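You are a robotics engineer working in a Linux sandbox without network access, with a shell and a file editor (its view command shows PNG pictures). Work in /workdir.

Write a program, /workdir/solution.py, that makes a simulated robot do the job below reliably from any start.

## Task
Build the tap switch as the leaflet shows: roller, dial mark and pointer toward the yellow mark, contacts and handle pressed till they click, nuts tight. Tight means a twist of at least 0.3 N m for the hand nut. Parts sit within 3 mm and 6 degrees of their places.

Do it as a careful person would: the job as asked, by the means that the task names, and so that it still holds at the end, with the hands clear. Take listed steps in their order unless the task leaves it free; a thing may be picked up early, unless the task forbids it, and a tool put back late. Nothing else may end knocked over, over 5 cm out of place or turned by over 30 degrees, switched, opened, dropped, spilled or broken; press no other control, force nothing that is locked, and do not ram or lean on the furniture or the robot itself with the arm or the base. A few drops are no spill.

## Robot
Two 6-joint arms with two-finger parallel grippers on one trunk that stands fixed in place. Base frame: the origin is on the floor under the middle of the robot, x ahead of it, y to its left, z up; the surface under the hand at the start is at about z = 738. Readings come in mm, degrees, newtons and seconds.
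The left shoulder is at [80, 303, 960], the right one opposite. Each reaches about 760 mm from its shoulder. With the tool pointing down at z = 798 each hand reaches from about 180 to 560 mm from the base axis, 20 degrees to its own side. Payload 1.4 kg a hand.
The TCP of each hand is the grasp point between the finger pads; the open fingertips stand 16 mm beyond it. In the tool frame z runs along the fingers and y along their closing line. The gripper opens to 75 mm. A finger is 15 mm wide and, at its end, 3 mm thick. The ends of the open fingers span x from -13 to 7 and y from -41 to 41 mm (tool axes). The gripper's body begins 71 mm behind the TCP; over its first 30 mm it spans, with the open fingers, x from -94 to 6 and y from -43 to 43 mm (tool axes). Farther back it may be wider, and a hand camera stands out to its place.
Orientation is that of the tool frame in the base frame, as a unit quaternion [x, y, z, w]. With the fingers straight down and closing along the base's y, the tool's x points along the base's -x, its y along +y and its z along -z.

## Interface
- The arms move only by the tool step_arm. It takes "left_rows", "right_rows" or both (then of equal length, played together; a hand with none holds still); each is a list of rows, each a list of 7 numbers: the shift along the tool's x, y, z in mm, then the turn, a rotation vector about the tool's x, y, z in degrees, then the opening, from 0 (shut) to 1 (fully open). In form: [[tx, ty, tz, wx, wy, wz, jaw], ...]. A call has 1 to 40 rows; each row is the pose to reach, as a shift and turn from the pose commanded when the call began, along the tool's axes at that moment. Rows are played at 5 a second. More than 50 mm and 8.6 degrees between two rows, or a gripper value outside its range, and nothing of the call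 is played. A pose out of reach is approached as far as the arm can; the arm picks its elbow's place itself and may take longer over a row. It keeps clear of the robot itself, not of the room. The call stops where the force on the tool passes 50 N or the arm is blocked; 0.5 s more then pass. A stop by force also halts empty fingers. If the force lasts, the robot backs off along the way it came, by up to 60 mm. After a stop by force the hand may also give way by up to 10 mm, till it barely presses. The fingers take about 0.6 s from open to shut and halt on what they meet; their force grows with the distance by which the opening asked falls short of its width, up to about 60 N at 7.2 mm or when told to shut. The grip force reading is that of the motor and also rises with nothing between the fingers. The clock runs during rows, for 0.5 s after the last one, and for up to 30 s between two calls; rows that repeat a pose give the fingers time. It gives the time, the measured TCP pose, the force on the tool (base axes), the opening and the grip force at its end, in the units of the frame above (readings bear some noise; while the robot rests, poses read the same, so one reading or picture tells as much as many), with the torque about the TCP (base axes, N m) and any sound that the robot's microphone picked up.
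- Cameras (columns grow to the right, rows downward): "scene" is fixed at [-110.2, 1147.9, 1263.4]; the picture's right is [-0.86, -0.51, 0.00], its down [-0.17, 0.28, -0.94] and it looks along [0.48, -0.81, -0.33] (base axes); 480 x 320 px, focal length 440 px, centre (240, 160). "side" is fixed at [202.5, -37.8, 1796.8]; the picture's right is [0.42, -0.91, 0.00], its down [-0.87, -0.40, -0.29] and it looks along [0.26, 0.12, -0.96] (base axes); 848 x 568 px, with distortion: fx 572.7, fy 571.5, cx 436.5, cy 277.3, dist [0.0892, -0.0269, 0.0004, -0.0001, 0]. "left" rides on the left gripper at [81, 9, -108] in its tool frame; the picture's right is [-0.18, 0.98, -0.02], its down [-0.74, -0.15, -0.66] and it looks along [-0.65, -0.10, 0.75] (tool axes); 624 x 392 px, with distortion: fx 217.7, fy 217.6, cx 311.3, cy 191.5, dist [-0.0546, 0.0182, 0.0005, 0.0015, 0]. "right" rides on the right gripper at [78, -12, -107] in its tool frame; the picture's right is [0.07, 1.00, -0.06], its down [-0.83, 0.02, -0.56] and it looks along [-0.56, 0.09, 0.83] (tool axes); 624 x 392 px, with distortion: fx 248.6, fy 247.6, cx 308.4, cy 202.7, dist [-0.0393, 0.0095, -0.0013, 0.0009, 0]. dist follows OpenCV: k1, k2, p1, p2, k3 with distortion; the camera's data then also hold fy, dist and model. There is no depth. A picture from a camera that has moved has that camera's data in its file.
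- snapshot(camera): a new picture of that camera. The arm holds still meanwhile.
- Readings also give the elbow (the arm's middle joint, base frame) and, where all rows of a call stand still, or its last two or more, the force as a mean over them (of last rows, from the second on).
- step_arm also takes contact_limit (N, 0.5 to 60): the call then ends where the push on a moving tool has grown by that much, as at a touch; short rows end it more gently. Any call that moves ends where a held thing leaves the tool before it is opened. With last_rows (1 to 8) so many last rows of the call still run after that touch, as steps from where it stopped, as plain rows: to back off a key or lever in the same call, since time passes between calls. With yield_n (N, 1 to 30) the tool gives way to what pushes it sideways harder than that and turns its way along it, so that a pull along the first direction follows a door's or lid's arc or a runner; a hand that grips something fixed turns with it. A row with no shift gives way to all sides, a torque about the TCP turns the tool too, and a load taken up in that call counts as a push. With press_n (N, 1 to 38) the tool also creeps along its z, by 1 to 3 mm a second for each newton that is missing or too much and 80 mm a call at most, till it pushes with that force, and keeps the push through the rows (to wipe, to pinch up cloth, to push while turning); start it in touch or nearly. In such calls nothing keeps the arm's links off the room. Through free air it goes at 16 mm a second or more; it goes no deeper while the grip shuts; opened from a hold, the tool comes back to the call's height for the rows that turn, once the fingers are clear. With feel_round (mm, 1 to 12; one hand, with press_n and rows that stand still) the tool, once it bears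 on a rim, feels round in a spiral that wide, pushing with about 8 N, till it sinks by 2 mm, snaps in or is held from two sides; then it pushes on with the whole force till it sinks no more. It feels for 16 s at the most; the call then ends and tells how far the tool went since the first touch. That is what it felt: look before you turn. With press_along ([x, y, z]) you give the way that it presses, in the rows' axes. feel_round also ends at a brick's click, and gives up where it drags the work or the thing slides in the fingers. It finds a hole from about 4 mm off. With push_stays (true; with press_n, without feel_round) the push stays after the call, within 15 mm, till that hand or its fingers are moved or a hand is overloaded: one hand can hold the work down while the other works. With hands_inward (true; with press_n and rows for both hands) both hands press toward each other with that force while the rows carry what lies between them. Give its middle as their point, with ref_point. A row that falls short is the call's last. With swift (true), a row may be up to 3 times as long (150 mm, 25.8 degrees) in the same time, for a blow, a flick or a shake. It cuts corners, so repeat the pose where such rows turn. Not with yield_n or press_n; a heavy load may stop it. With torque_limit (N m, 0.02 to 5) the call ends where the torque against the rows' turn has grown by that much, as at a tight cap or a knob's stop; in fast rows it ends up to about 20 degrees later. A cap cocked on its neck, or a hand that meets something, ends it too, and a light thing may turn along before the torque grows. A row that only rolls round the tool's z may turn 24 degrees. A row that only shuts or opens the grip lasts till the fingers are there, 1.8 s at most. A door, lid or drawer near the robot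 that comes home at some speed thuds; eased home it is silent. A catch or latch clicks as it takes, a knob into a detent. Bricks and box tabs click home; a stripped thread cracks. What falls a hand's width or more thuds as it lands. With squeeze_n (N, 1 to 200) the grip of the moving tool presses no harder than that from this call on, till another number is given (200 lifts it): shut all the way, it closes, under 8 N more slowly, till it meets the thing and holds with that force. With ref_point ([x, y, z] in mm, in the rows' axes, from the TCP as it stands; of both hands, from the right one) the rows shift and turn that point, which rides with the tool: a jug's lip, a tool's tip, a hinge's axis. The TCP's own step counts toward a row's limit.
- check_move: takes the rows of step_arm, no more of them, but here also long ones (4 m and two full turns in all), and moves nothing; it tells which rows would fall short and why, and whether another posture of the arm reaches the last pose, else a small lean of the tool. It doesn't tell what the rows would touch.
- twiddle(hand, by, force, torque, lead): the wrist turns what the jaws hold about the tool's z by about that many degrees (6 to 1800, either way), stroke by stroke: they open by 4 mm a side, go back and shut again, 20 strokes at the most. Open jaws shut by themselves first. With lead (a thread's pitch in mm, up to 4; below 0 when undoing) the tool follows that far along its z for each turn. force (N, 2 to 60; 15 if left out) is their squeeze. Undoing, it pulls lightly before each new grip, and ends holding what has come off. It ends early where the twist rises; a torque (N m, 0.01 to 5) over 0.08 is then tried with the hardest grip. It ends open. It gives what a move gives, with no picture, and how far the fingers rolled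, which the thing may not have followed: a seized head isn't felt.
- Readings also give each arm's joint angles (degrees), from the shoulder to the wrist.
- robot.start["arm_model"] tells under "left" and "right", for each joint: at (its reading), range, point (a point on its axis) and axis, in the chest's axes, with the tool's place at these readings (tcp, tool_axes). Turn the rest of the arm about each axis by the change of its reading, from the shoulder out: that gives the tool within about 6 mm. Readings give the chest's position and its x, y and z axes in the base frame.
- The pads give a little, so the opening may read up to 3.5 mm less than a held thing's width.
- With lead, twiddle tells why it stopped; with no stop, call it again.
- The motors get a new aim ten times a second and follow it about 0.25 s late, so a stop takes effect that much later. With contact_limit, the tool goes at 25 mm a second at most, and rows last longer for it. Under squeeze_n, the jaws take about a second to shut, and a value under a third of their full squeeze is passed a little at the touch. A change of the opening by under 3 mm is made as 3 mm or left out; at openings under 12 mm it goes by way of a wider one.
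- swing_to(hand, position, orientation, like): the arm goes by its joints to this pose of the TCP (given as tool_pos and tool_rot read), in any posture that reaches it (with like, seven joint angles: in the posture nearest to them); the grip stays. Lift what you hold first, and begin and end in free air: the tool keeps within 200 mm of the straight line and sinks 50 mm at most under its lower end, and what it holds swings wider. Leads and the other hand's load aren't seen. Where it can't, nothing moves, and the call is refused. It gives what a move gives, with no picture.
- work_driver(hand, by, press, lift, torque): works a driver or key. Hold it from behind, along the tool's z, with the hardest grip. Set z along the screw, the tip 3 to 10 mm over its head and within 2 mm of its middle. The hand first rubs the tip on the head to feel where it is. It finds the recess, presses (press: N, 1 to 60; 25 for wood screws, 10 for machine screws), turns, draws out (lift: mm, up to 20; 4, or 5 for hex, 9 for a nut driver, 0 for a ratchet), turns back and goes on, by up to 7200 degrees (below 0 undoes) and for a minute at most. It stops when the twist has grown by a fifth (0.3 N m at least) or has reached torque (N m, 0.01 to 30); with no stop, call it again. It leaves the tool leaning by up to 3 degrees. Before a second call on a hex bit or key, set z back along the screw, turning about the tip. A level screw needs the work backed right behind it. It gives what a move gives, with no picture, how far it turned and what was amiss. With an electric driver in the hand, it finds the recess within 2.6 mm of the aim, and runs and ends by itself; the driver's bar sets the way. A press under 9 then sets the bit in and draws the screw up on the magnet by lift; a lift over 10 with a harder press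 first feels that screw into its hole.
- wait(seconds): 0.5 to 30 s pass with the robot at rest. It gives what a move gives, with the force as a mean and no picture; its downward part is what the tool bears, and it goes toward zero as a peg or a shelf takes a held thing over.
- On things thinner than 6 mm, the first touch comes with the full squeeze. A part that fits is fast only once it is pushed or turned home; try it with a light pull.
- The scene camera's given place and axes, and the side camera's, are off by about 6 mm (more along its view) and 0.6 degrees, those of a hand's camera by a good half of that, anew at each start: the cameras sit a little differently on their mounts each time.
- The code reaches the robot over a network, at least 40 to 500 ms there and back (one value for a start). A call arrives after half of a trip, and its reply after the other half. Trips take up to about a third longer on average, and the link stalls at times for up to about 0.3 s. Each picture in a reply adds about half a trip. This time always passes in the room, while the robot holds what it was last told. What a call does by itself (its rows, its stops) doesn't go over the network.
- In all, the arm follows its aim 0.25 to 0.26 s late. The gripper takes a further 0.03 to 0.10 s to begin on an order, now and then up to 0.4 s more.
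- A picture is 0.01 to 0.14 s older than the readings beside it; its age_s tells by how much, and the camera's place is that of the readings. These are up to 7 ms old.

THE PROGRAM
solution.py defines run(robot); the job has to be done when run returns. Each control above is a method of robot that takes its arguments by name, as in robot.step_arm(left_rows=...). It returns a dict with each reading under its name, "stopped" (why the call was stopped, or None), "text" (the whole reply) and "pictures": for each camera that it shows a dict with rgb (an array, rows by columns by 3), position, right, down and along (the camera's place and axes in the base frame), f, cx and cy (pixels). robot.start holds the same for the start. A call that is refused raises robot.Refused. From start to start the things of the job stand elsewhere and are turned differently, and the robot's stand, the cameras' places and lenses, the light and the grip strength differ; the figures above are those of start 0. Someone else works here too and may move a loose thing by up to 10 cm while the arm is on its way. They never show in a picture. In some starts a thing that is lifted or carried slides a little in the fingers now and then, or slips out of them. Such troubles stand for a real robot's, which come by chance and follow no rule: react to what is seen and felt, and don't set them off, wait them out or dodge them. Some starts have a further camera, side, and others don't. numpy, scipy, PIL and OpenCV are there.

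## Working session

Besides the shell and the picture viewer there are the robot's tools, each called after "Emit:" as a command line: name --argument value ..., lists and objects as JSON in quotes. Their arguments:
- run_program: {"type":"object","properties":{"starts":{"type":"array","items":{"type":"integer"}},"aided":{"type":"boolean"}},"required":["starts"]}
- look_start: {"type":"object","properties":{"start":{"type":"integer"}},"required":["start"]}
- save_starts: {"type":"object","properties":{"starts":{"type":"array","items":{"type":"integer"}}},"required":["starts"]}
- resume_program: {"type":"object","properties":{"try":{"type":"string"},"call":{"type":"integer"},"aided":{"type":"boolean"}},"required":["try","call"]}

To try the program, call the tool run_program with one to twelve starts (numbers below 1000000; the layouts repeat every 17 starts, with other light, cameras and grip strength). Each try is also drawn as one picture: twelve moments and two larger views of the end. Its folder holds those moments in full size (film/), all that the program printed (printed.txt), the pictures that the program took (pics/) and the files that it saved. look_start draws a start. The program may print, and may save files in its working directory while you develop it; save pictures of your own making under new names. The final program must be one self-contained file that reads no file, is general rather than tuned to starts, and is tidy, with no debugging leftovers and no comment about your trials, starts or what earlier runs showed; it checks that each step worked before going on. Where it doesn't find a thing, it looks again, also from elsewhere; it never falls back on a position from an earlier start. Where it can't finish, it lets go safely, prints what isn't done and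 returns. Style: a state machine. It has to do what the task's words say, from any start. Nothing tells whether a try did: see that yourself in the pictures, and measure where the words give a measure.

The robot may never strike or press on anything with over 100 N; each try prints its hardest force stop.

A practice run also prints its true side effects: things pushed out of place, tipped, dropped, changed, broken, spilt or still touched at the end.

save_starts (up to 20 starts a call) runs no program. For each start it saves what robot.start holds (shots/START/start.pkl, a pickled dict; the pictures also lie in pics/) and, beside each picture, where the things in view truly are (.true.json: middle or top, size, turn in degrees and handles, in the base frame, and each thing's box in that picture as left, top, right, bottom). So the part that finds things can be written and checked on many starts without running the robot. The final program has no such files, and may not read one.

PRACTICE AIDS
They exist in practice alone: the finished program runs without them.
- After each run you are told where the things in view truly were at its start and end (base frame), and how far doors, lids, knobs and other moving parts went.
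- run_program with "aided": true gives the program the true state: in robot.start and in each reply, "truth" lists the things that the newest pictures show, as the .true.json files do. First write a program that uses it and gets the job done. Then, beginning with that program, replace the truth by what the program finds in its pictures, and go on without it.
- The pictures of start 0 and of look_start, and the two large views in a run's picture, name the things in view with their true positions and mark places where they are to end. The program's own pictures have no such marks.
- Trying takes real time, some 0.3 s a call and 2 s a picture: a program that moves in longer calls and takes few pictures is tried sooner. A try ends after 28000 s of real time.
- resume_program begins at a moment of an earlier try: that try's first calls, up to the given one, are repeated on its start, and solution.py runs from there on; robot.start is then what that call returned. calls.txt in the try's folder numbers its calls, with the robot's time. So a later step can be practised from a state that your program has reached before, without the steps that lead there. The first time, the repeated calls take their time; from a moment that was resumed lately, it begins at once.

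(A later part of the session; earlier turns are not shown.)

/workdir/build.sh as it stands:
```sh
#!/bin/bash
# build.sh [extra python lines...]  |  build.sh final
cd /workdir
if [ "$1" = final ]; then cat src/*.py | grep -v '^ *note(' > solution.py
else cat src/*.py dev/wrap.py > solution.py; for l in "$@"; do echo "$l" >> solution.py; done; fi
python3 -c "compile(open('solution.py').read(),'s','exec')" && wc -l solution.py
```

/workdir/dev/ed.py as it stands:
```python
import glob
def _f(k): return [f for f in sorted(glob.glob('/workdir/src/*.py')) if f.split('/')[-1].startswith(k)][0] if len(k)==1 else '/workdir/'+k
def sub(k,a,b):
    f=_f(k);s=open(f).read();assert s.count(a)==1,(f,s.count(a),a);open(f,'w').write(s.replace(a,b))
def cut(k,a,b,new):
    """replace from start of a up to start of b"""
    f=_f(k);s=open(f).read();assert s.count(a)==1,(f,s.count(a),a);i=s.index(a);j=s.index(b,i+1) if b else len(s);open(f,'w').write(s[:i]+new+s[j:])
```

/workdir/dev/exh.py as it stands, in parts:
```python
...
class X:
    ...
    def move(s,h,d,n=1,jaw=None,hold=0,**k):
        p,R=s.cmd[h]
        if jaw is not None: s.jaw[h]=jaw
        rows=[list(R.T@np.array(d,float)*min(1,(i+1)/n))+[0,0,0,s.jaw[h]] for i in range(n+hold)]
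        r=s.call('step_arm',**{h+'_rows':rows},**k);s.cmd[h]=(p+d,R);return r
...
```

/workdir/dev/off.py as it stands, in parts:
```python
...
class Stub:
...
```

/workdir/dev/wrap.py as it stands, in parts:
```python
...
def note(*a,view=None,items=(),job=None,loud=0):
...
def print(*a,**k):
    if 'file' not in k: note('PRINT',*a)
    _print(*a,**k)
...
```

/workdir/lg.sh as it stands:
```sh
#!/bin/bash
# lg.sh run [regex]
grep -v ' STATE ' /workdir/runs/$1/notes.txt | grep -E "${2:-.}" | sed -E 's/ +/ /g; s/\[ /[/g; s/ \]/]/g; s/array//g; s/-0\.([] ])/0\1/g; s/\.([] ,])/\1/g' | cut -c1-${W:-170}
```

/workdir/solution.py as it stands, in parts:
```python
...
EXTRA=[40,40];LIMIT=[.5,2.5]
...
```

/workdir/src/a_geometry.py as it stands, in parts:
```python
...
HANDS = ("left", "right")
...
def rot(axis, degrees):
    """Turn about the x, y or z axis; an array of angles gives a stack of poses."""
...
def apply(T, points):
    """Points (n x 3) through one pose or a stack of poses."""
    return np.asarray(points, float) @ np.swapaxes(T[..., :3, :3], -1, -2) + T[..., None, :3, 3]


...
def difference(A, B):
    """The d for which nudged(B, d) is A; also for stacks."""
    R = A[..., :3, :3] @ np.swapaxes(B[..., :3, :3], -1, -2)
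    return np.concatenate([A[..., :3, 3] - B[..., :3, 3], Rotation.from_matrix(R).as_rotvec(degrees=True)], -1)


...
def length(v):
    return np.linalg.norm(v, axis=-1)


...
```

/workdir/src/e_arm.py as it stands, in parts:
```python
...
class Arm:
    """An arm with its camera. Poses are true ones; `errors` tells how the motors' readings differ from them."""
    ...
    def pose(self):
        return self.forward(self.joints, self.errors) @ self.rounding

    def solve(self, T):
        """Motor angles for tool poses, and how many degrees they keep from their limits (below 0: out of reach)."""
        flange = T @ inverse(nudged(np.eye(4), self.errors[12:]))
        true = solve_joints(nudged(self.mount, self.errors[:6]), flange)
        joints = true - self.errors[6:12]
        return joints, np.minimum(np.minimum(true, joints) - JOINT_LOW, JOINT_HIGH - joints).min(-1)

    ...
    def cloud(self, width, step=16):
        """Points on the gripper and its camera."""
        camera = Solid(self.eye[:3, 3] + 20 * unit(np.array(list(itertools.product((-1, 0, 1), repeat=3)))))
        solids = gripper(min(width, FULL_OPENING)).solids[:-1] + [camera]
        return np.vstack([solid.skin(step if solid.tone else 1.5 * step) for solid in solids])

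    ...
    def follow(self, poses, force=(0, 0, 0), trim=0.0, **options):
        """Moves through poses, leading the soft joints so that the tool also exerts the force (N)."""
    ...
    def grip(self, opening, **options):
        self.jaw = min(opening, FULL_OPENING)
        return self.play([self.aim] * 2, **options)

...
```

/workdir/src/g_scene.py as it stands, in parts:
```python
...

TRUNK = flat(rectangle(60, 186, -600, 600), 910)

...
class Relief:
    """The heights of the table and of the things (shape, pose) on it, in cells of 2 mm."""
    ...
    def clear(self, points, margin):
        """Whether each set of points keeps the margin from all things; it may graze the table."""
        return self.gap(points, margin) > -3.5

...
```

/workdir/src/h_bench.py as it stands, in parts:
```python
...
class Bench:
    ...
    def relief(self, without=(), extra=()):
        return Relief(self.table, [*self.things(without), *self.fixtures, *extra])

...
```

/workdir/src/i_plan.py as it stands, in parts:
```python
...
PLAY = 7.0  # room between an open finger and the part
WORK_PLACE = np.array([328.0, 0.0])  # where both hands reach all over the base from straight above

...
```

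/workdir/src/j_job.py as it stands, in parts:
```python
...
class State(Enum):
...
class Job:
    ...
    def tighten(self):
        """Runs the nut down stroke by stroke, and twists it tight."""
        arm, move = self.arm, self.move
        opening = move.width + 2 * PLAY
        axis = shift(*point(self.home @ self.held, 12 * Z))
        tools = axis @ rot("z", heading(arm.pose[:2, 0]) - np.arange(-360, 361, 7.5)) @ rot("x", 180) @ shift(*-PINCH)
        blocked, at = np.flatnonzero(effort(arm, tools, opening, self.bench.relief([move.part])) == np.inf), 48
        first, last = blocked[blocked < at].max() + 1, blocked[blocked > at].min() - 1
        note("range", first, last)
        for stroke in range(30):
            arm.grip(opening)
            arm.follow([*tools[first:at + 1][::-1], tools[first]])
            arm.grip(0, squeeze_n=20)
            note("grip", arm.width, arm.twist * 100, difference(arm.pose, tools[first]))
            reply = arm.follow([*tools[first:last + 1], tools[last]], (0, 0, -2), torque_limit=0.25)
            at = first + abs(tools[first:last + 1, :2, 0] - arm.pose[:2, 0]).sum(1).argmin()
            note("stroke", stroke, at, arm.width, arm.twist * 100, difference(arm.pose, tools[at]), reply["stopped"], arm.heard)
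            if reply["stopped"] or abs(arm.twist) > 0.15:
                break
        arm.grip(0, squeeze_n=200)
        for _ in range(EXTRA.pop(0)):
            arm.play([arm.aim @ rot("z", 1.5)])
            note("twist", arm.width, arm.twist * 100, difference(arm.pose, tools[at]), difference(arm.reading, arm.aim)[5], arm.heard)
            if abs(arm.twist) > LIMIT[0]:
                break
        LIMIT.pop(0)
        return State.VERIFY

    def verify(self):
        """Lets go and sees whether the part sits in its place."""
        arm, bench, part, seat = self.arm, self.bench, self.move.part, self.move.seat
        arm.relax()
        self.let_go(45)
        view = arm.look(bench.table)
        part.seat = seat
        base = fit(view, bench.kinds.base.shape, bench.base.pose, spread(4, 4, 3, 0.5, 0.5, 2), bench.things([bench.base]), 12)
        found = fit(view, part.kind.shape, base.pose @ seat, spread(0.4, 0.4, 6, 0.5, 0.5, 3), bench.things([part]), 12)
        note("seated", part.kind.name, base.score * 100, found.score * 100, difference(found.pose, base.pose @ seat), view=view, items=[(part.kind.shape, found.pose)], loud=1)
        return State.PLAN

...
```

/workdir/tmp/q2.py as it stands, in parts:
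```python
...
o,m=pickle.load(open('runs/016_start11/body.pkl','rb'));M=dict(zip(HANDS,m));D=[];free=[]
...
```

```bash
cd /workdir; ./lg.sh 018_start12 | grep -vE ' (down|set) ' | cut -c1-150
```

```text
479 986s right hand nut Move 0.2 73.6 100.0 [522.1 -161.8 744.5] [-1.2 -0.8 0 0 0 -2.3] [ov1]
481 990s gripped 28.8 29.4 [0 0 0.6 0.1 0.2 0.2]
483 994s in hand 60.2 65.9 71.9 [-1 0.1 0 0 -1.6 0] 28.8 [ov2]
483 994s base 84.1 41.0 [0.1 1 -1.6 -0.2 0.1 -0.1] [ov3]
485 997s lower 4.9 [0.5 -0.9 7.2 -0.3 0.1 0.1]
486 998s lower -3 [-0.6 0 6.7 -0.2 0.2 0.2]
486 998s tried 0 [-0.6 0 6.7 -0.2 0.2 0.2]
486 998s range 29 51
489 1006s grip 28.9 -1.0 [-0.8 0.5 0.1 0.1 0.2 0.1]
490 1014s stroke 0 51 28.9 0.0 [-0.5 -0.6 -0.8 -0.3 0.1 0.3] None 
493 1022s grip 29.3 -4.0 [-0.8 0 1.6 0.2 0.1 0]
494 1028s stroke 1 51 29.3 5.0 [-0.3 -0.9 0.5 0 -0.1 0.2] None 
497 1036s grip 29.0 2.0 [-0.4 -0.5 1.7 -0.1 0.2 0]
498 1041s stroke 2 51 28.9 2.0 [0.2 -0.8 0.3 0.1 0.1 0.2] None 
501 1049s grip 28.9 1.0 [-0.4 0.6 -0.8 0 0 0.2]
502 1057s stroke 3 51 28.9 9.0 [-0.4 -1.3 -1.5 -0.4 -0.2 0.5] None 
505 1065s grip 29.3 1.0 [-0.5 0.3 0.1 0.2 0.1 0.2]
506 1070s stroke 4 51 29.3 2.0 [-0.4 -1 -0.8 -0.1 0 0.1] None 
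509 1079s grip 29.0 2.0 [-0.9 0.5 -0.8 0 0.1 0]
510 1084s stroke 5 51 29.0 5.0 [-0.1 -1.2 -1.6 -0.1 0 0.5] None 
513 1093s grip 28.8 0.0 [-0.9 0.5 1.3 0.1 0.1 0.1]
514 1100s stroke 6 51 28.8 8.0 [-0.5 -0.8 -0.2 -0.1 0.2 0.5] None 
517 1108s grip 29.2 -4.0 [-0.7 0.4 0.5 0 0 0.2]
518 1113s stroke 7 51 29.2 -2.0 [-0.3 -0.9 -0.4 0.1 0.1 0.1] None 
521 1122s grip 28.9 4.0 [-0.7 0.7 -0.4 0.1 0.1 0.2]
522 1127s stroke 8 51 29.2 0.0 [-0.1 -1.6 -1.5 -0.5 0 0.4] None 
525 1135s grip 28.8 2.0 [-0.8 0.3 -0.1 0.2 0 0.2]
526 1140s stroke 9 51 28.8 2.0 [-0.3 -1.3 -1 -0.6 -0.2 0.3] None 
529 1149s grip 29.2 1.0 [-0.3 0.4 -0.9 0.1 0.1 0]
530 1155s stroke 10 51 29.0 -3.0 [0 -1.4 -2.1 -0.6 0 0.5] None 
533 1163s grip 29.0 -1.0 [-0.7 0.5 0.6 0.4 0.3 0.2]
534 1170s stroke 11 51 28.9 18.0 [-1.1 0 -1.2 -0.1 0.1 1.3] None 
536 1172s twist 28.6 31.0 [0.1 -1.1 -1 -0.1 -0.2 -0.2] 1.3 
537 1172s twist 28.4 24.0 [-0.5 -0.9 -1.2 -0.2 -0.1 -1] 2.0 
538 1173s twist 28.4 27.0 [-0.7 -1 -1.2 -0.2 -0.4 -2.5] 2.0 
539 1174s twist 28.4 31.0 [0.3 -1.2 -1.1 -0.2 -0.4 -3.1] 2.9 
540 1175s twist 28.4 26.0 [0.3 -1.2 -1.1 -0.2 -0.4 -3.2] 4.3 
541 1176s twist 28.4 32.0 [0.9 -1.6 -1 0.1 -0.1 -3.6] 5.4 
542 1176s twist 28.4 25.0 [0.9 -1.7 -1.2 0 -0.2 -3.7] 6.8 
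543 1177s twist 28.4 25.0 [0.8 -1.7 -1.2 0.1 -0.1 -3.8] 8.2 
544 1178s twist 28.4 23.0 [1.1 -2 -1.2 0.7 0.2 -4.1] 9.4 
545 1179s twist 28.4 31.0 [1 -2.3 -1.4 0.8 0.5 -4.4] 10.6 
546 1180s twist 28.4 18.0 [1.3 -2.2 -1.4 0.9 0.5 -4.4] 12.1 
547 1180s twist 28.4 21.0 [1.4 -2.4 -1.3 0.9 0.6 -4.7] 13.3 
548 1181s twist 28.4 21.0 [1.5 -2.6 -1.2 1.2 0.9 -4.7] 14.7 
549 1182s twist 28.4 16.0 [1.8 -2.7 -1.3 1.4 1.2 -5] 16.0 
550 1183s twist 28.4 27.0 [1.9 -3 -1.5 1.5 1.4 -5.2] 17.3 
551 1183s twist 28.4 14.0 [2.2 -3 -1.2 1.7 1.6 -5.3] 18.7 
552 1184s twist 28.4 14.0 [2.3 -3 -1.4 2.2 1.9 -5.6] 19.8 
553 1185s twist 28.4 12.0 [2.3 -3.4 -1.6 2.3 2.1 -5.6] 21.3 
554 1186s twist 28.6 14.0 [2.4 -3.5 -1.5 2.5 2.3 -5.9] 22.6 
555 1186s twist 28.6 13.0 [2.5 -3.6 -1.6 2.9 2.8 -6] 23.9 
556 1187s twist 28.6 8.0 [2.5 -3.9 -1.6 3 3 -6.2] 25.3 
557 1188s twist 28.6 2.0 [2.7 -4.1 -1.5 3.2 3.1 -6.2] 26.8 
558 1189s twist 28.6 8.0 [2.8 -4.2 -1.6 3.5 3.6 -6.5] 27.9 
559 1190s twist 28.6 6.0 [2.9 -4.3 -1.6 3.5 3.7 -6.6] 29.3 
560 1190s twist 28.6 23.0 [3 -4.3 -1.4 3.7 3.9 -6.8] 30.7 
561 1191s twist 28.6 9.0 [3.2 -4.6 -1.6 3.7 4.1 -6.8] 32.2 
562 1192s twist 28.6 5.0 [3 -4.9 -1.7 4.3 4.7 -7.1] 33.3 
563 1193s twist 28.6 12.0 [3.1 -4.8 -1.7 4.3 4.7 -7.1] 34.8 
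564 1194s twist 28.6 11.0 [3.3 -4.9 -1.7 4.3 4.7 -7.1] 36.3 
565 1194s twist 28.7 14.0 [3.7 -5.3 -1.8 5.2 5.4 -7.5] 37.3 
566 1195s twist 28.8 18.0 [3.7 -6.1 -1.8 5.1 5.5 -7.4] 39.0 
567 1196s twist 28.8 15.0 [4.1 -7.5 -1.8 5.2 5.7 -7.1] 40.7 
568 1196s twist 28.8 12.0 [4.5 -7.5 -1.6 5.5 5.8 -7.3] 42.1 
569 1197s twist 28.8 38.0 [4.6 -8.8 -1.9 5.3 6 -7.1] 43.7 
570 1198s twist 28.9 24.0 [5 -10.9 -2 5.3 6.5 -7.1] 45.2 
571 1199s twist 28.9 22.0 [5.8 -10.8 -1.7 5.6 6.4 -7.3] 46.6 
572 1200s twist 28.9 29.0 [5.8 -11.3 -1.5 5.5 6.7 -7.4] 47.9 
573 1200s twist 29.0 22.0 [6.1 -12.5 -1.6 5.8 7 -7.6] 49.2 
574 1201s twist 29.0 30.0 [6.2 -13.7 -1.8 5.6 7.1 -7.6] 50.7 
575 1202s twist 29.2 32.0 [6.7 -14.9 -1.7 5.6 7.3 -8] 51.8 
578 1206s seated hand nut 87.2 82.9 [0 -0.1 -0.9 -0.1 0 0.5] [ov4]
579 1207s PRINT APPROACH: the right arm fell short of its aim
587 1221s hand nut [(1.1, ([554, 214, 745]), 1.0)]
589 1225s left hand nut Move 0.3 81.2 100.0 [552.6 214.5 745] [-1.3 0.4 0 0 0 -2.3] [ov5]
591 1229s gripped 28.6 29.4 [0 -0.5 -0.6 -0.2 -0.2 0.1]
593 1237s in hand 72.9 74.0 71.9 [-1.3 -0.1 1 -0.1 -1.7 0] 28.6 [ov6]
593 1237s base 67.7 27.4 [2.2 -5.9 -1.2 -0.1 0 2.9] [ov7]
597 1241s lower 4.8 [0.4 -0.5 12.8 -0.4 -0.3 -0.2]
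597 1241s tried 0 [0.4 -0.5 12.8 -0.4 -0.3 -0.2]
600 1244s lower 5.0 [-0.2 -1 12.9 -0.3 -0.2 0]
600 1244s tried 1 [-0.5 -0.4 12.9 -0.3 -0.2 0]
604 1248s lower 4.7 [-0.2 -0.3 13.1 -0.7 0.1 0]
604 1248s tried 2 [-0.4 -1.2 13.1 -0.7 0.1 0]
608 1252s lower 5.7 [0.2 0.9 6.6 0.5 0 -0.1]
609 1254s lower -3 [0.3 1.2 6.2 0.1 0 0.2]
609 1254s tried 3 [1.3 1.8 6.2 0.1 0 0.2]
609 1254s range 47 53
612 1258s grip 29.2 2.0 [0 0.3 1.4 0.1 -0.1 0.2]
613 1261s stroke 0 53 29.0 2.0 [-0.1 0.3 0.8 0.1 0.2 0.3] None 
616 1266s grip 29.0 -1.0 [0 0.5 0.9 -0.1 0 0]
617 1269s stroke 1 53 29.0 1.0 [0.2 0.5 -0.1 0.3 0.2 0.6] None 
620 1274s grip 29.0 0.0 [-0.2 0.2 0.9 -0.1 0 0.2]
621 1276s stroke 2 53 29.0 4.0 [-0.3 0.3 0.1 0.1 0.1 0.2] None 
624 1281s grip 29.0 2.0 [0 0.4 -0.7 -0.1 0 0]
625 1284s stroke 3 53 29.0 3.0 [-0.3 0.4 -1.6 0.1 0.1 0.4] None 
628 1289s grip 28.9 1.0 [-0.2 0.7 1 -0.1 0.1 0.2]
629 1291s stroke 4 53 28.9 9.0 [1 1.6 0.8 0.1 0.1 0.2] None 
632 1296s grip 28.9 -4.0 [-0.2 0.1 2.5 -0.1 0.1 0.2]
633 1298s stroke 5 53 29.0 0.0 [-0.2 0.5 1.7 0.1 0.1 0.3] None 
636 1303s grip 28.9 0.0 [-0.5 0.6 0.5 -0.2 0.1 -0.1]
637 1306s stroke 6 53 28.9 7.0 [0 0.4 0 0.2 0 0.2] None 
640 1311s grip 28.9 -4.0 [0 0.4 1.5 -0.1 0.1 0.2]
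641 1314s stroke 7 53 28.9 2.0 [0.1 0.4 0.8 0.1 0.2 0.3] None 
644 1319s grip 28.9 -3.0 [0 0.5 0.7 -0.1 0.1 -0.1]
645 1321s stroke 8 53 28.9 2.0 [0 0.7 0 0 0 -0.1] None 
648 1326s grip 29.0 1.0 [-0.3 0 2.2 -0.2 0.1 0.2]
649 1329s stroke 9 53 29.0 3.0 [-0.6 0.3 1.6 -0.1 -0.1 0.4] None 
652 1334s grip 29.0 2.0 [-0.3 0.3 1.9 -0.1 0 -0.1]
653 1337s stroke 10 53 29.0 4.0 [0 0.5 1.2 0.1 0 0.2] None 
656 1342s grip 29.0 -2.0 [-0.2 0 1 -0.1 0.1 0]
657 1345s stroke 11 53 29.0 5.0 [-0.1 0.5 0.3 -0.1 0.3 0.3] None 
660 1351s grip 29.0 3.0 [-0.4 0.6 -0.1 -0.1 0.1 0.2]
661 1353s stroke 12 53 29.0 2.0 [0.1 0.8 -0.7 0.2 -0.1 0.4] None 
664 1358s grip 29.0 1.0 [-0.3 0.4 1.5 -0.1 0 0]
665 1360s stroke 13 53 29.0 6.0 [0.3 1 0.8 0.1 0.1 0.4] None 
668 1366s grip 29.0 0.0 [-0.3 0.9 0 -0.2 0.1 0]
669 1368s stroke 14 53 29.0 -2.0 [-0.2 0.3 -0.9 0.1 0.3 0.1] None 
672 1373s grip 29.0 2.0 [-0.1 1 0.5 0 0.2 0]
673 1376s stroke 15 53 29.0 4.0 [0.6 1 0.3 0.1 0 0.3] None 
676 1381s grip 29.0 2.0 [0.1 1.1 -1.4 0.1 0.1 0]
677 1384s stroke 16 53 29.0 4.0 [0.3 0.9 -2.2 0.2 0.2 0.2] None 
680 1389s grip 29.0 1.0 [-0.3 0.3 -0.3 -0.2 0.1 0.2]
681 1391s stroke 17 53 29.0 3.0 [-0.2 0.8 -0.9 -0.2 0.1 0.4] None 
684 1396s grip 28.8 1.0 [-0.4 0.6 1.8 -0.1 0.1 0.2]
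685 1399s stroke 18 53 28.8 2.0 [-0.3 0.7 0.8 0 -0.1 0.4] None 
688 1404s grip 29.0 1.0 [-0.1 1.3 0.6 -0.2 0 0]
689 1407s stroke 19 53 29.0 1.0 [0.6 1 -0.3 0 -0.1 0.6] None 
692 1413s grip 29.0 5.0 [-0.1 0.3 -0.5 -0.1 0.2 0.2]
693 1415s stroke 20 53 29.0 8.0 [0.5 0.9 -1.1 0.2 0 0.3] None 
696 1420s grip 28.8 -1.0 [-0.2 0.6 1 -0.3 -0.1 -0.1]
697 1423s stroke 21 53 28.8 4.0 [0.3 1 0.4 0 0 0.3] None 
700 1428s grip 28.9 -5.0 [0 0.9 0.7 -0.1 0.1 0]
701 1431s stroke 22 53 28.9 7.0 [0.3 1 0 0.2 0.2 0.3] None 
704 1437s grip 29.2 4.0 [-0.3 0.9 -0.3 -0.1 0.1 0.2]
705 1439s stroke 23 53 29.2 6.0 [0.3 1.2 -0.9 -0.1 -0.1 0.4] None 
708 1444s grip 29.2 -3.0 [-0.4 0.3 -0.3 -0.1 0 0]
709 1447s stroke 24 53 29.2 6.0 [-0.1 1 -0.9 0.1 0.1 0.6] None 
712 1452s grip 28.9 1.0 [-0.1 0.7 0.5 -0.1 0.2 0]
713 1454s stroke 25 53 28.9 1.0 [0 0.9 -0.1 -0.1 0 0.3] None 
716 1460s grip 28.9 2.0 [-0.1 1.9 0.7 -0.1 0 0]
717 1462s stroke 26 53 28.9 6.0 [1.2 1.3 -0.1 0 -0.2 0.4] None 
720 1467s grip 28.9 3.0 [0 1.1 2.8 -0.1 0.1 0.2]
721 1470s stroke 27 53 28.9 5.0 [0.4 0.9 2 -0.1 -0.1 0.3] None 
724 1475s grip 28.9 -2.0 [0.1 1.2 0.9 -0.2 0 0]
725 1477s stroke 28 53 28.9 2.0 [0.7 1.1 0.4 0 0 0.3] None 
728 1483s grip 28.9 4.0 [0.3 1.9 0.1 0 0 0.2]
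729 1486s stroke 29 53 28.9 3.0 [0.7 1.3 -0.7 0 0 0.4] None 
731 1487s twist 28.6 3.0 [0.5 1.1 -0.8 0.1 0.2 -1.1] 0.6 
732 1488s twist 28.6 5.0 [0.7 1.1 -0.8 -0.2 0 -2.2] 1.0 
733 1489s twist 28.6 6.0 [0.4 1.1 -0.8 0 0 -4] 0.7 
734 1490s twist 28.6 3.0 [1.3 1.4 -0.3 -0.3 0.2 -5.8] 0.5 
735 1490s twist 28.6 8.0 [1.1 1.2 -0.3 -0.4 -0.1 -7] 0.8 
736 1491s twist 28.6 6.0 [0.8 1 -0.7 -0.2 -0.1 -8.4] 0.9 
737 1492s twist 28.6 7.0 [0.6 1.3 -1 -0.1 0.2 -10.1] 0.6 
738 1492s twist 28.6 10.0 [0.7 1.1 -0.9 -0.2 0.1 -11.5] 0.7 
739 1493s twist 28.6 0.0 [0.4 0.8 -1.1 -0.3 0 -12.8] 0.9 
740 1494s twist 28.6 4.0 [0.6 0.9 -0.9 -0.3 0.1 -14.4] 0.8 
741 1495s twist 28.6 6.0 [0.7 1 -0.9 -0.3 0 -15.7] 1.0 
742 1496s twist 28.6 -1.0 [0.7 0.8 -0.7 -0.3 0 -17.1] 1.1 
743 1496s twist 28.6 8.0 [0.8 1 -0.8 -0.2 -0.1 -18.5] 1.2 
744 1497s twist 28.6 10.0 [1 0.6 -0.6 -0.2 -0.1 -20.6] 0.6 
745 1498s twist 28.6 4.0 [1 0.6 -0.7 -0.2 -0.1 -22.2] 0.5 
746 1499s twist 28.6 8.0 [0.7 0.9 -1 -0.3 0.1 -23.2] 1.0 
747 1500s twist 28.6 1.0 [0.8 0.3 -0.6 -0.3 -0.1 -25.1] 0.7 
748 1500s twist 28.6 8.0 [1 1 -1.1 -0.3 0.2 -26.5] 0.8 
749 1501s twist 28.6 7.0 [0.9 0.6 -1 -0.1 0.1 -28.2] 0.6 
750 1502s twist 28.6 2.0 [1 0.9 -0.9 -0.2 0.1 -29.7] 0.6 
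751 1503s twist 28.6 4.0 [1 0.6 -1 -0.2 -0.1 -30.8] 0.9 
752 1503s twist 28.6 7.0 [1.1 0.3 -0.5 -0.2 -0.3 -32.7] 0.6 
753 1504s twist 28.6 6.0 [1.1 0.9 -0.9 -0.2 -0.2 -33.9] 0.8 
754 1505s twist 28.6 6.0 [1.9 1.9 -0.9 -0.3 -0.1 -35.4] 0.8 
755 1506s twist 28.6 4.0 [1.2 0.7 -0.9 -0.2 0.1 -37] 0.7 
756 1507s twist 28.6 12.0 [1.7 1.8 -1.1 -0.1 -0.1 -38.4] 0.8 
757 1508s twist 28.6 8.0 [1 0.6 -1.1 -0.2 -0.2 -39.6] 1.1 
758 1508s twist 28.6 6.0 [0.8 0.8 -1.2 -0.1 -0.1 -41.5] 0.8 
759 1509s twist 28.6 7.0 [0.8 -0.1 -0.6 -0.3 -0.6 -43] 0.8 
760 1510s twist 28.6 5.0 [0.5 0.7 -1.2 0 -0.4 -44.5] 0.8 
761 1511s twist 28.6 7.0 [1.4 0.5 -0.5 -0.2 -1 -45.7] 1.0 
762 1512s twist 28.6 5.0 [0.7 0.5 -1.1 -0.1 -0.6 -47.6] 0.6 
763 1513s twist 28.4 7.0 [0.9 0.6 -1 -0.2 -1.1 -48.9] 0.9 
764 1513s twist 28.4 10.0 [1.6 0.8 -0.5 -0.3 -1.3 -50.5] 0.8 
765 1514s twist 28.4 4.0 [0.6 1.2 -1.3 -0.2 -0.8 -51.9] 0.9 
766 1515s twist 28.4 3.0 [0.6 0.9 -1.1 -0.2 -0.9 -51.9] 2.4 
767 1516s twist 28.4 7.0 [1.3 1.9 -1.4 -0.3 -0.9 -53.3] 2.5 
768 1516s twist 28.4 2.0 [0.4 0.7 -1.2 -0.1 -1.1 -54.9] 2.3 
769 1517s twist 28.4 5.0 [0.8 0.2 -0.8 -0.1 -1.5 -56.4] 2.3 
770 1518s twist 28.4 7.0 [1 0.4 -0.7 -0.1 -1.6 -57.9] 2.3 
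773 1521s seated hand nut 81.0 74.5 [-0.2 -0.3 3.9 0.1 0 -0.3] [ov8]
773 1521s cpu 2.7 MB 143
```

```bash
cd /workdir
cat >> tmp/q2.py <<'E'
S=pickle.load(open('/workdir/shots/0/start.pkl','rb'));A={h:Arm(Stub(S),h) for h in HANDS}
for h in HANDS: A[h].eye=M[h][1]
def cl(h,T,X=176,Zt=860):
    p=apply(T,A[h].cloud(38,8));a=np.c_[p[:,0]-X,p[:,2]-Zt];d=np.where((a>0).any(1),length(np.maximum(a,0)),a.max(1)).min()
    r=length(p[:,:2]-M[h][0][:2,3]);return d,r.min(),p[r.argmin(),2],T[1,3],T[2,3]
c=np.array([cl(h,T) for h,T in D]);print(np.percentile(c[:,0],[0,10,25,50,60,70,80,90]));o=c[c[:,0]>12];print(len(o));print(o[np.argsort(-o[:,1])][:14].round());print(np.percentile(o[:,1],[10,50,90]))
E
python3 tmp/q2.py | tail -19
```

```text
body (0, 0, 255) 79 [ 82.23 136.25 161.02 175.3  178.62 182.9 ]
wr2 (0, 150, 0) 9 [ 17.34  32.78 104.88 161.85 184.25 188.01]
[-46.01 -12.29  -5.     1.9    4.31   6.86  12.57  36.29]
51
[[  14.  293.  912.    8.  816.]
 [  21.  211. 1031.   42.  898.]
 [  76.  197.  998.   77.  952.]
 [  14.  136.  925.  179.  842.]
 [  68.  121.  996.  167.  955.]
 [  18.   96.  940. -183.  900.]
 [  36.   83.  982. -249.  912.]
 [  40.   82.  990.  314.  915.]
 [  21.   82.  947.  302.  894.]
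 [  13.   81.  946. -393.  890.]
 [  25.   81.  938.  180.  902.]
 [  17.   79.  952. -246.  900.]
 [  76.   77.  957. -266.  924.]
 [  39.   77. 1014.  387.  919.]]
[35.99 65.42 95.61]
```

```bash
cd /workdir && python3 - <<'E'
exec(open('/workdir/dev/ed.py').read())
sub('g','-600, 600), 910)','-600, 600), 868)')
sub('i','[328.0, 0.0]','[316.0, 0.0]')
cut('j','''        blocked, at =''','''    def verify(''','''        free = (arm.solve(tools)[1] > 2) & self.bench.relief([move.part]).clear(apply(tools, arm.cloud(round(opening))), 3)
        blocked, at = np.flatnonzero(~free), 48
        first, last = blocked[blocked < at].max() + 1, blocked[blocked > at].min() - 1
        note("range", first, last, arm.solve(tools)[1][30:66].round(), free[30:66] * 1)
        for stroke in range(45):
            arm.grip(opening)
            arm.follow([*tools[first:at + 1][::-1], tools[first]])
            arm.grip(0, squeeze_n=20)
            reply = arm.follow([*tools[first:last + 1], tools[last]], (0, 0, -2), torque_limit=0.25)
            at = first + abs(tools[first:last + 1, :2, 0] - arm.pose[:2, 0]).sum(1).argmin()
            note("stroke", stroke, at, arm.width, arm.twist * 100, difference(arm.pose, tools[at]), reply["stopped"], arm.heard)
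            if reply["stopped"] or abs(arm.twist) > 0.15:
                break
        arm.grip(opening)
        arm.follow([*tools[first:at + 1][::-1], tools[first]])
        arm.grip(0, squeeze_n=200)
        for i in range(EXTRA.pop(0)):
            arm.follow([tools[first] @ rot("z", 2 * i + 2)] * 2, (0, 0, -3))
            note("twist", arm.width, arm.twist * 100, difference(arm.pose, tools[first]), difference(arm.reading, arm.aim)[5], arm.heard)
            if abs(arm.twist) > LIMIT[0] or arm.heard:
                break
        LIMIT.pop(0)
        arm.follow([arm.pose])
        return State.VERIFY

''')
sub('j','self.bench.relief([move.part]).clear(apply(tools, arm.cloud(round(opening))), 3)','Relief(self.bench.table, []).clear(apply(tools, arm.cloud(round(opening))), 3)')
E
./build.sh "RESUME=('017_start12',471)" "EXTRA=[25,30];LIMIT=[.5,2.5]" "STOP=lambda job: not LIMIT or job.patience<110"
```

```text
1644 solution.py
```

Emit:
resume_program --try "017_start12" --call 471 --aided true

```text
start 12: the program ran to its end; ended at 1272 s after 152 calls; force stops 0; side effects: none; picture: runs/019_start12/film.png
truly, at the start (base frame, mm): tap switch base middle [547.0, -1.0, 796.0], turned -115.0 degrees; rotor middle [447.0, -216.0, 783.0], turned 177.0 degrees; spacer middle [279.0, 177.0, 771.0], turned -1.0 degrees; spacer middle [565.0, 257.0, 771.0], turned -18.0 degrees; dial plate middle [614.0, -222.0, 766.0], turned -89.0 degrees; fixed contact middle [322.0, 354.0, 755.0], turned 28.0 degrees; fixed contact middle [555.0, 369.0, 755.0], turned -150.0 degrees; fixed contact middle [363.0, -293.0, 755.0], turned 83.0 degrees; fixed contact middle [385.0, 19.0, 755.0], turned -117.0 degrees; fixed contact middle [320.0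, 23.0, 755.0], turned 74.0 degrees; fixed contact middle [396.0, 124.0, 755.0], turned -49.0 degrees; hand nut middle [548.0, 216.0, 757.0], turned 62.0 degrees; hand nut middle [517.0, -160.0, 757.0], turned 138.0 degrees; pointer handle middle [531.0, -406.0, 760.0], turned 50.0 degrees
truly, at the end (base frame, mm): tap switch base middle [324.0, 0.0, 796.0], turned 176.0 degrees; rotor middle [325.0, 13.0, 811.0], turned 176.0 degrees; spacer middle [247.0, 6.0, 799.0], turned -139.0 degrees; spacer middle [403.0, -6.0, 799.0], turned 158.0 degrees; dial plate middle [323.0, 0.0, 826.0], turned 177.0 degrees; fixed contact middle [287.0, 2.0, 789.0], turned 65.0 degrees; fixed contact middle [341.0, -35.0, 789.0], turned 70.0 degrees; fixed contact middle [303.0, -32.0, 789.0], turned -144.0 degrees; fixed contact middle [308.0, 34.0, 789.0], turned 24.0 degrees; fixed contact middle [346.0, 31.0, 789.0], turned -128.0 degrees; hand nut middle [548.0, 216.0, 757.0], turned 62.0 degrees; hand nut middle [517.0, -160.0, 757.0], turned 138.0 degrees; pointer handle middle [531.0, -406.0, 760.0], turned 50.0 degrees
SURVEY: the base is not to be seen
TOW: the left arm fell short of its aim
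SURVEY: the base is not to be seen
```

```bash
cd /workdir; ./lg.sh 019_start12 | grep -vE ' (down|set|lower) |stroke [0-9] ' | cut -c1-200; grep -h "torque_limit" runs/019_start12/texts.txt | tail -1 | cut -c1-500;  tail -5 runs/019_start12/texts.txt | head -1 | cut -c1-400
```

```text
477 979s base 64.8 [-1.1 -0.5 0 0 0.1 0]
484 991s towed [27 0.3 8.8 -0.3 -5.8 1.9] 7.9
487 993s towed [23.8 0.8 8.2 0 -5.1 1.3] 7.9 [316 0] 175.0
509 1046s base [333.3 -0.1] 35.7 [348.1 -0.1 770.4] [1 -4.2] [True True]
509 1046s base [333.3 -0.1] 41.0 [347.5 1.2 773] [41.7 -1.2] [True True]
509 1046s base [333.3 -0.1] 21.3 [334.2 2.3 790.4] [2.5 4.4] [True True]
509 1046s base [333.3 -0.1] 41.9 [347.2 -0.3 773.3] [2.1 -0.4] [True True]
509 1046s base [735.8 -20.6] 20.3 [720.4 -36.9 800.6] [8.8 2] [True False]
509 1046s base [735.8 -20.6] 12.0 [734.2 -49.4 792.8] [16.2 4.3] [True True]
509 1046s base [735.8 -20.6] 0.0 [735.8 -20.6 773.9] [3.2 0.6] [False False]
509 1046s base [735.8 -20.6] 0.0 [735.8 -20.6 773.9] [-0.1 -1.1] [False False]
541 1104s base [346.9 -20.6] 41.1 [346.5 -1 772.5] [29.5 -3.9] [True True]
541 1104s base [346.9 -20.6] 36.3 [347.2 0.5 773.2] [2 -3.3] [True True]
541 1104s base [346.9 -20.6] 34.6 [349.2 1 772.4] [1.8 -2.2] [True True]
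541 1104s base [346.9 -20.6] 34.5 [348.4 -2.1 772.9] [-4.5 1.5] [True True]
541 1104s base [749.4 -0.1] 14.8 [730.7 17.8 763] [2.9 6.5] [True True]
541 1104s base [749.4 -0.1] 20.9 [754.1 -40.9 770.2] [3.9 2] [True True]
541 1104s base [749.4 -0.1] 12.4 [740.9 4.9 780.1] [3.1 1.5] [True True]
541 1104s base [749.4 -0.1] 10.8 [735.8 -16.2 755.3] [2.5 10] [True True]
541 1104s PRINT SURVEY: the base is not to be seen
546 1124s base 61.4 [1.6 -1.3 0 0.1 0 -1.5]
553 1135s PRINT TOW: the left arm fell short of its aim
558 1143s base 55.2 [-16.7 -2.5 0 0.1 0 0.9]
565 1155s towed [11.6 -1.4 8.3 -0.9 -2.6 0.4] 7.6
568 1157s towed [10.3 -1.9 7.8 -0.5 -2.3 0.3] 7.6 [316 0] 176.5
589 1207s base [326.4 -0.1] 34.7 [331 -1.8 773.1] [1.6 -4.2] [True True]
589 1207s base [326.4 -0.1] 36.3 [328.8 -3.2 773.3] [48.5 34.4] [True True]
589 1207s base [326.4 -0.1] 35.9 [328.5 -1.5 772.9] [37 -4.6] [True True]
589 1207s base [326.4 -0.1] 39.1 [328.7 -1.3 773.7] [0.4 -2] [True True]
621 1265s base [333.3 -0.1] 35.8 [328.6 -1.2 772.9] [-2.9 2.3] [True True]
621 1265s base [333.3 -0.1] 38.8 [327.8 -2.5 772.3] [28.4 -4.8] [True True]
621 1265s base [333.3 -0.1] 34.8 [330 -2.9 769.3] [45.9 -3.6] [True True]
621 1265s base [333.3 -0.1] 32.9 [330.8 -4.3 772.8] [3.9 -0.5] [True True]
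621 1265s base [749.4 -6.9] 15.7 [731 10.3 762.5] [4 8] [True True]
621 1265s base [749.4 -6.9] 10.5 [751.4 23.6 789.2] [0.6 -4.4] [True True]
621 1265s base [749.4 -6.9] 17.8 [732 -52.2 784] [0.1 3.9] [True True]
621 1265s base [749.4 -6.9] 19.7 [757 -7 790.1] [-1.3 -7.7] [True True]
621 1265s PRINT SURVEY: the base is not to be seen
623 1272s cpu 27.4 MB 169
616 1260.1 step_arm {'right_rows': 13} [493.8, -118.6, 977.1] 75.0 [0.7, -0.6, 0.8]   {}
```

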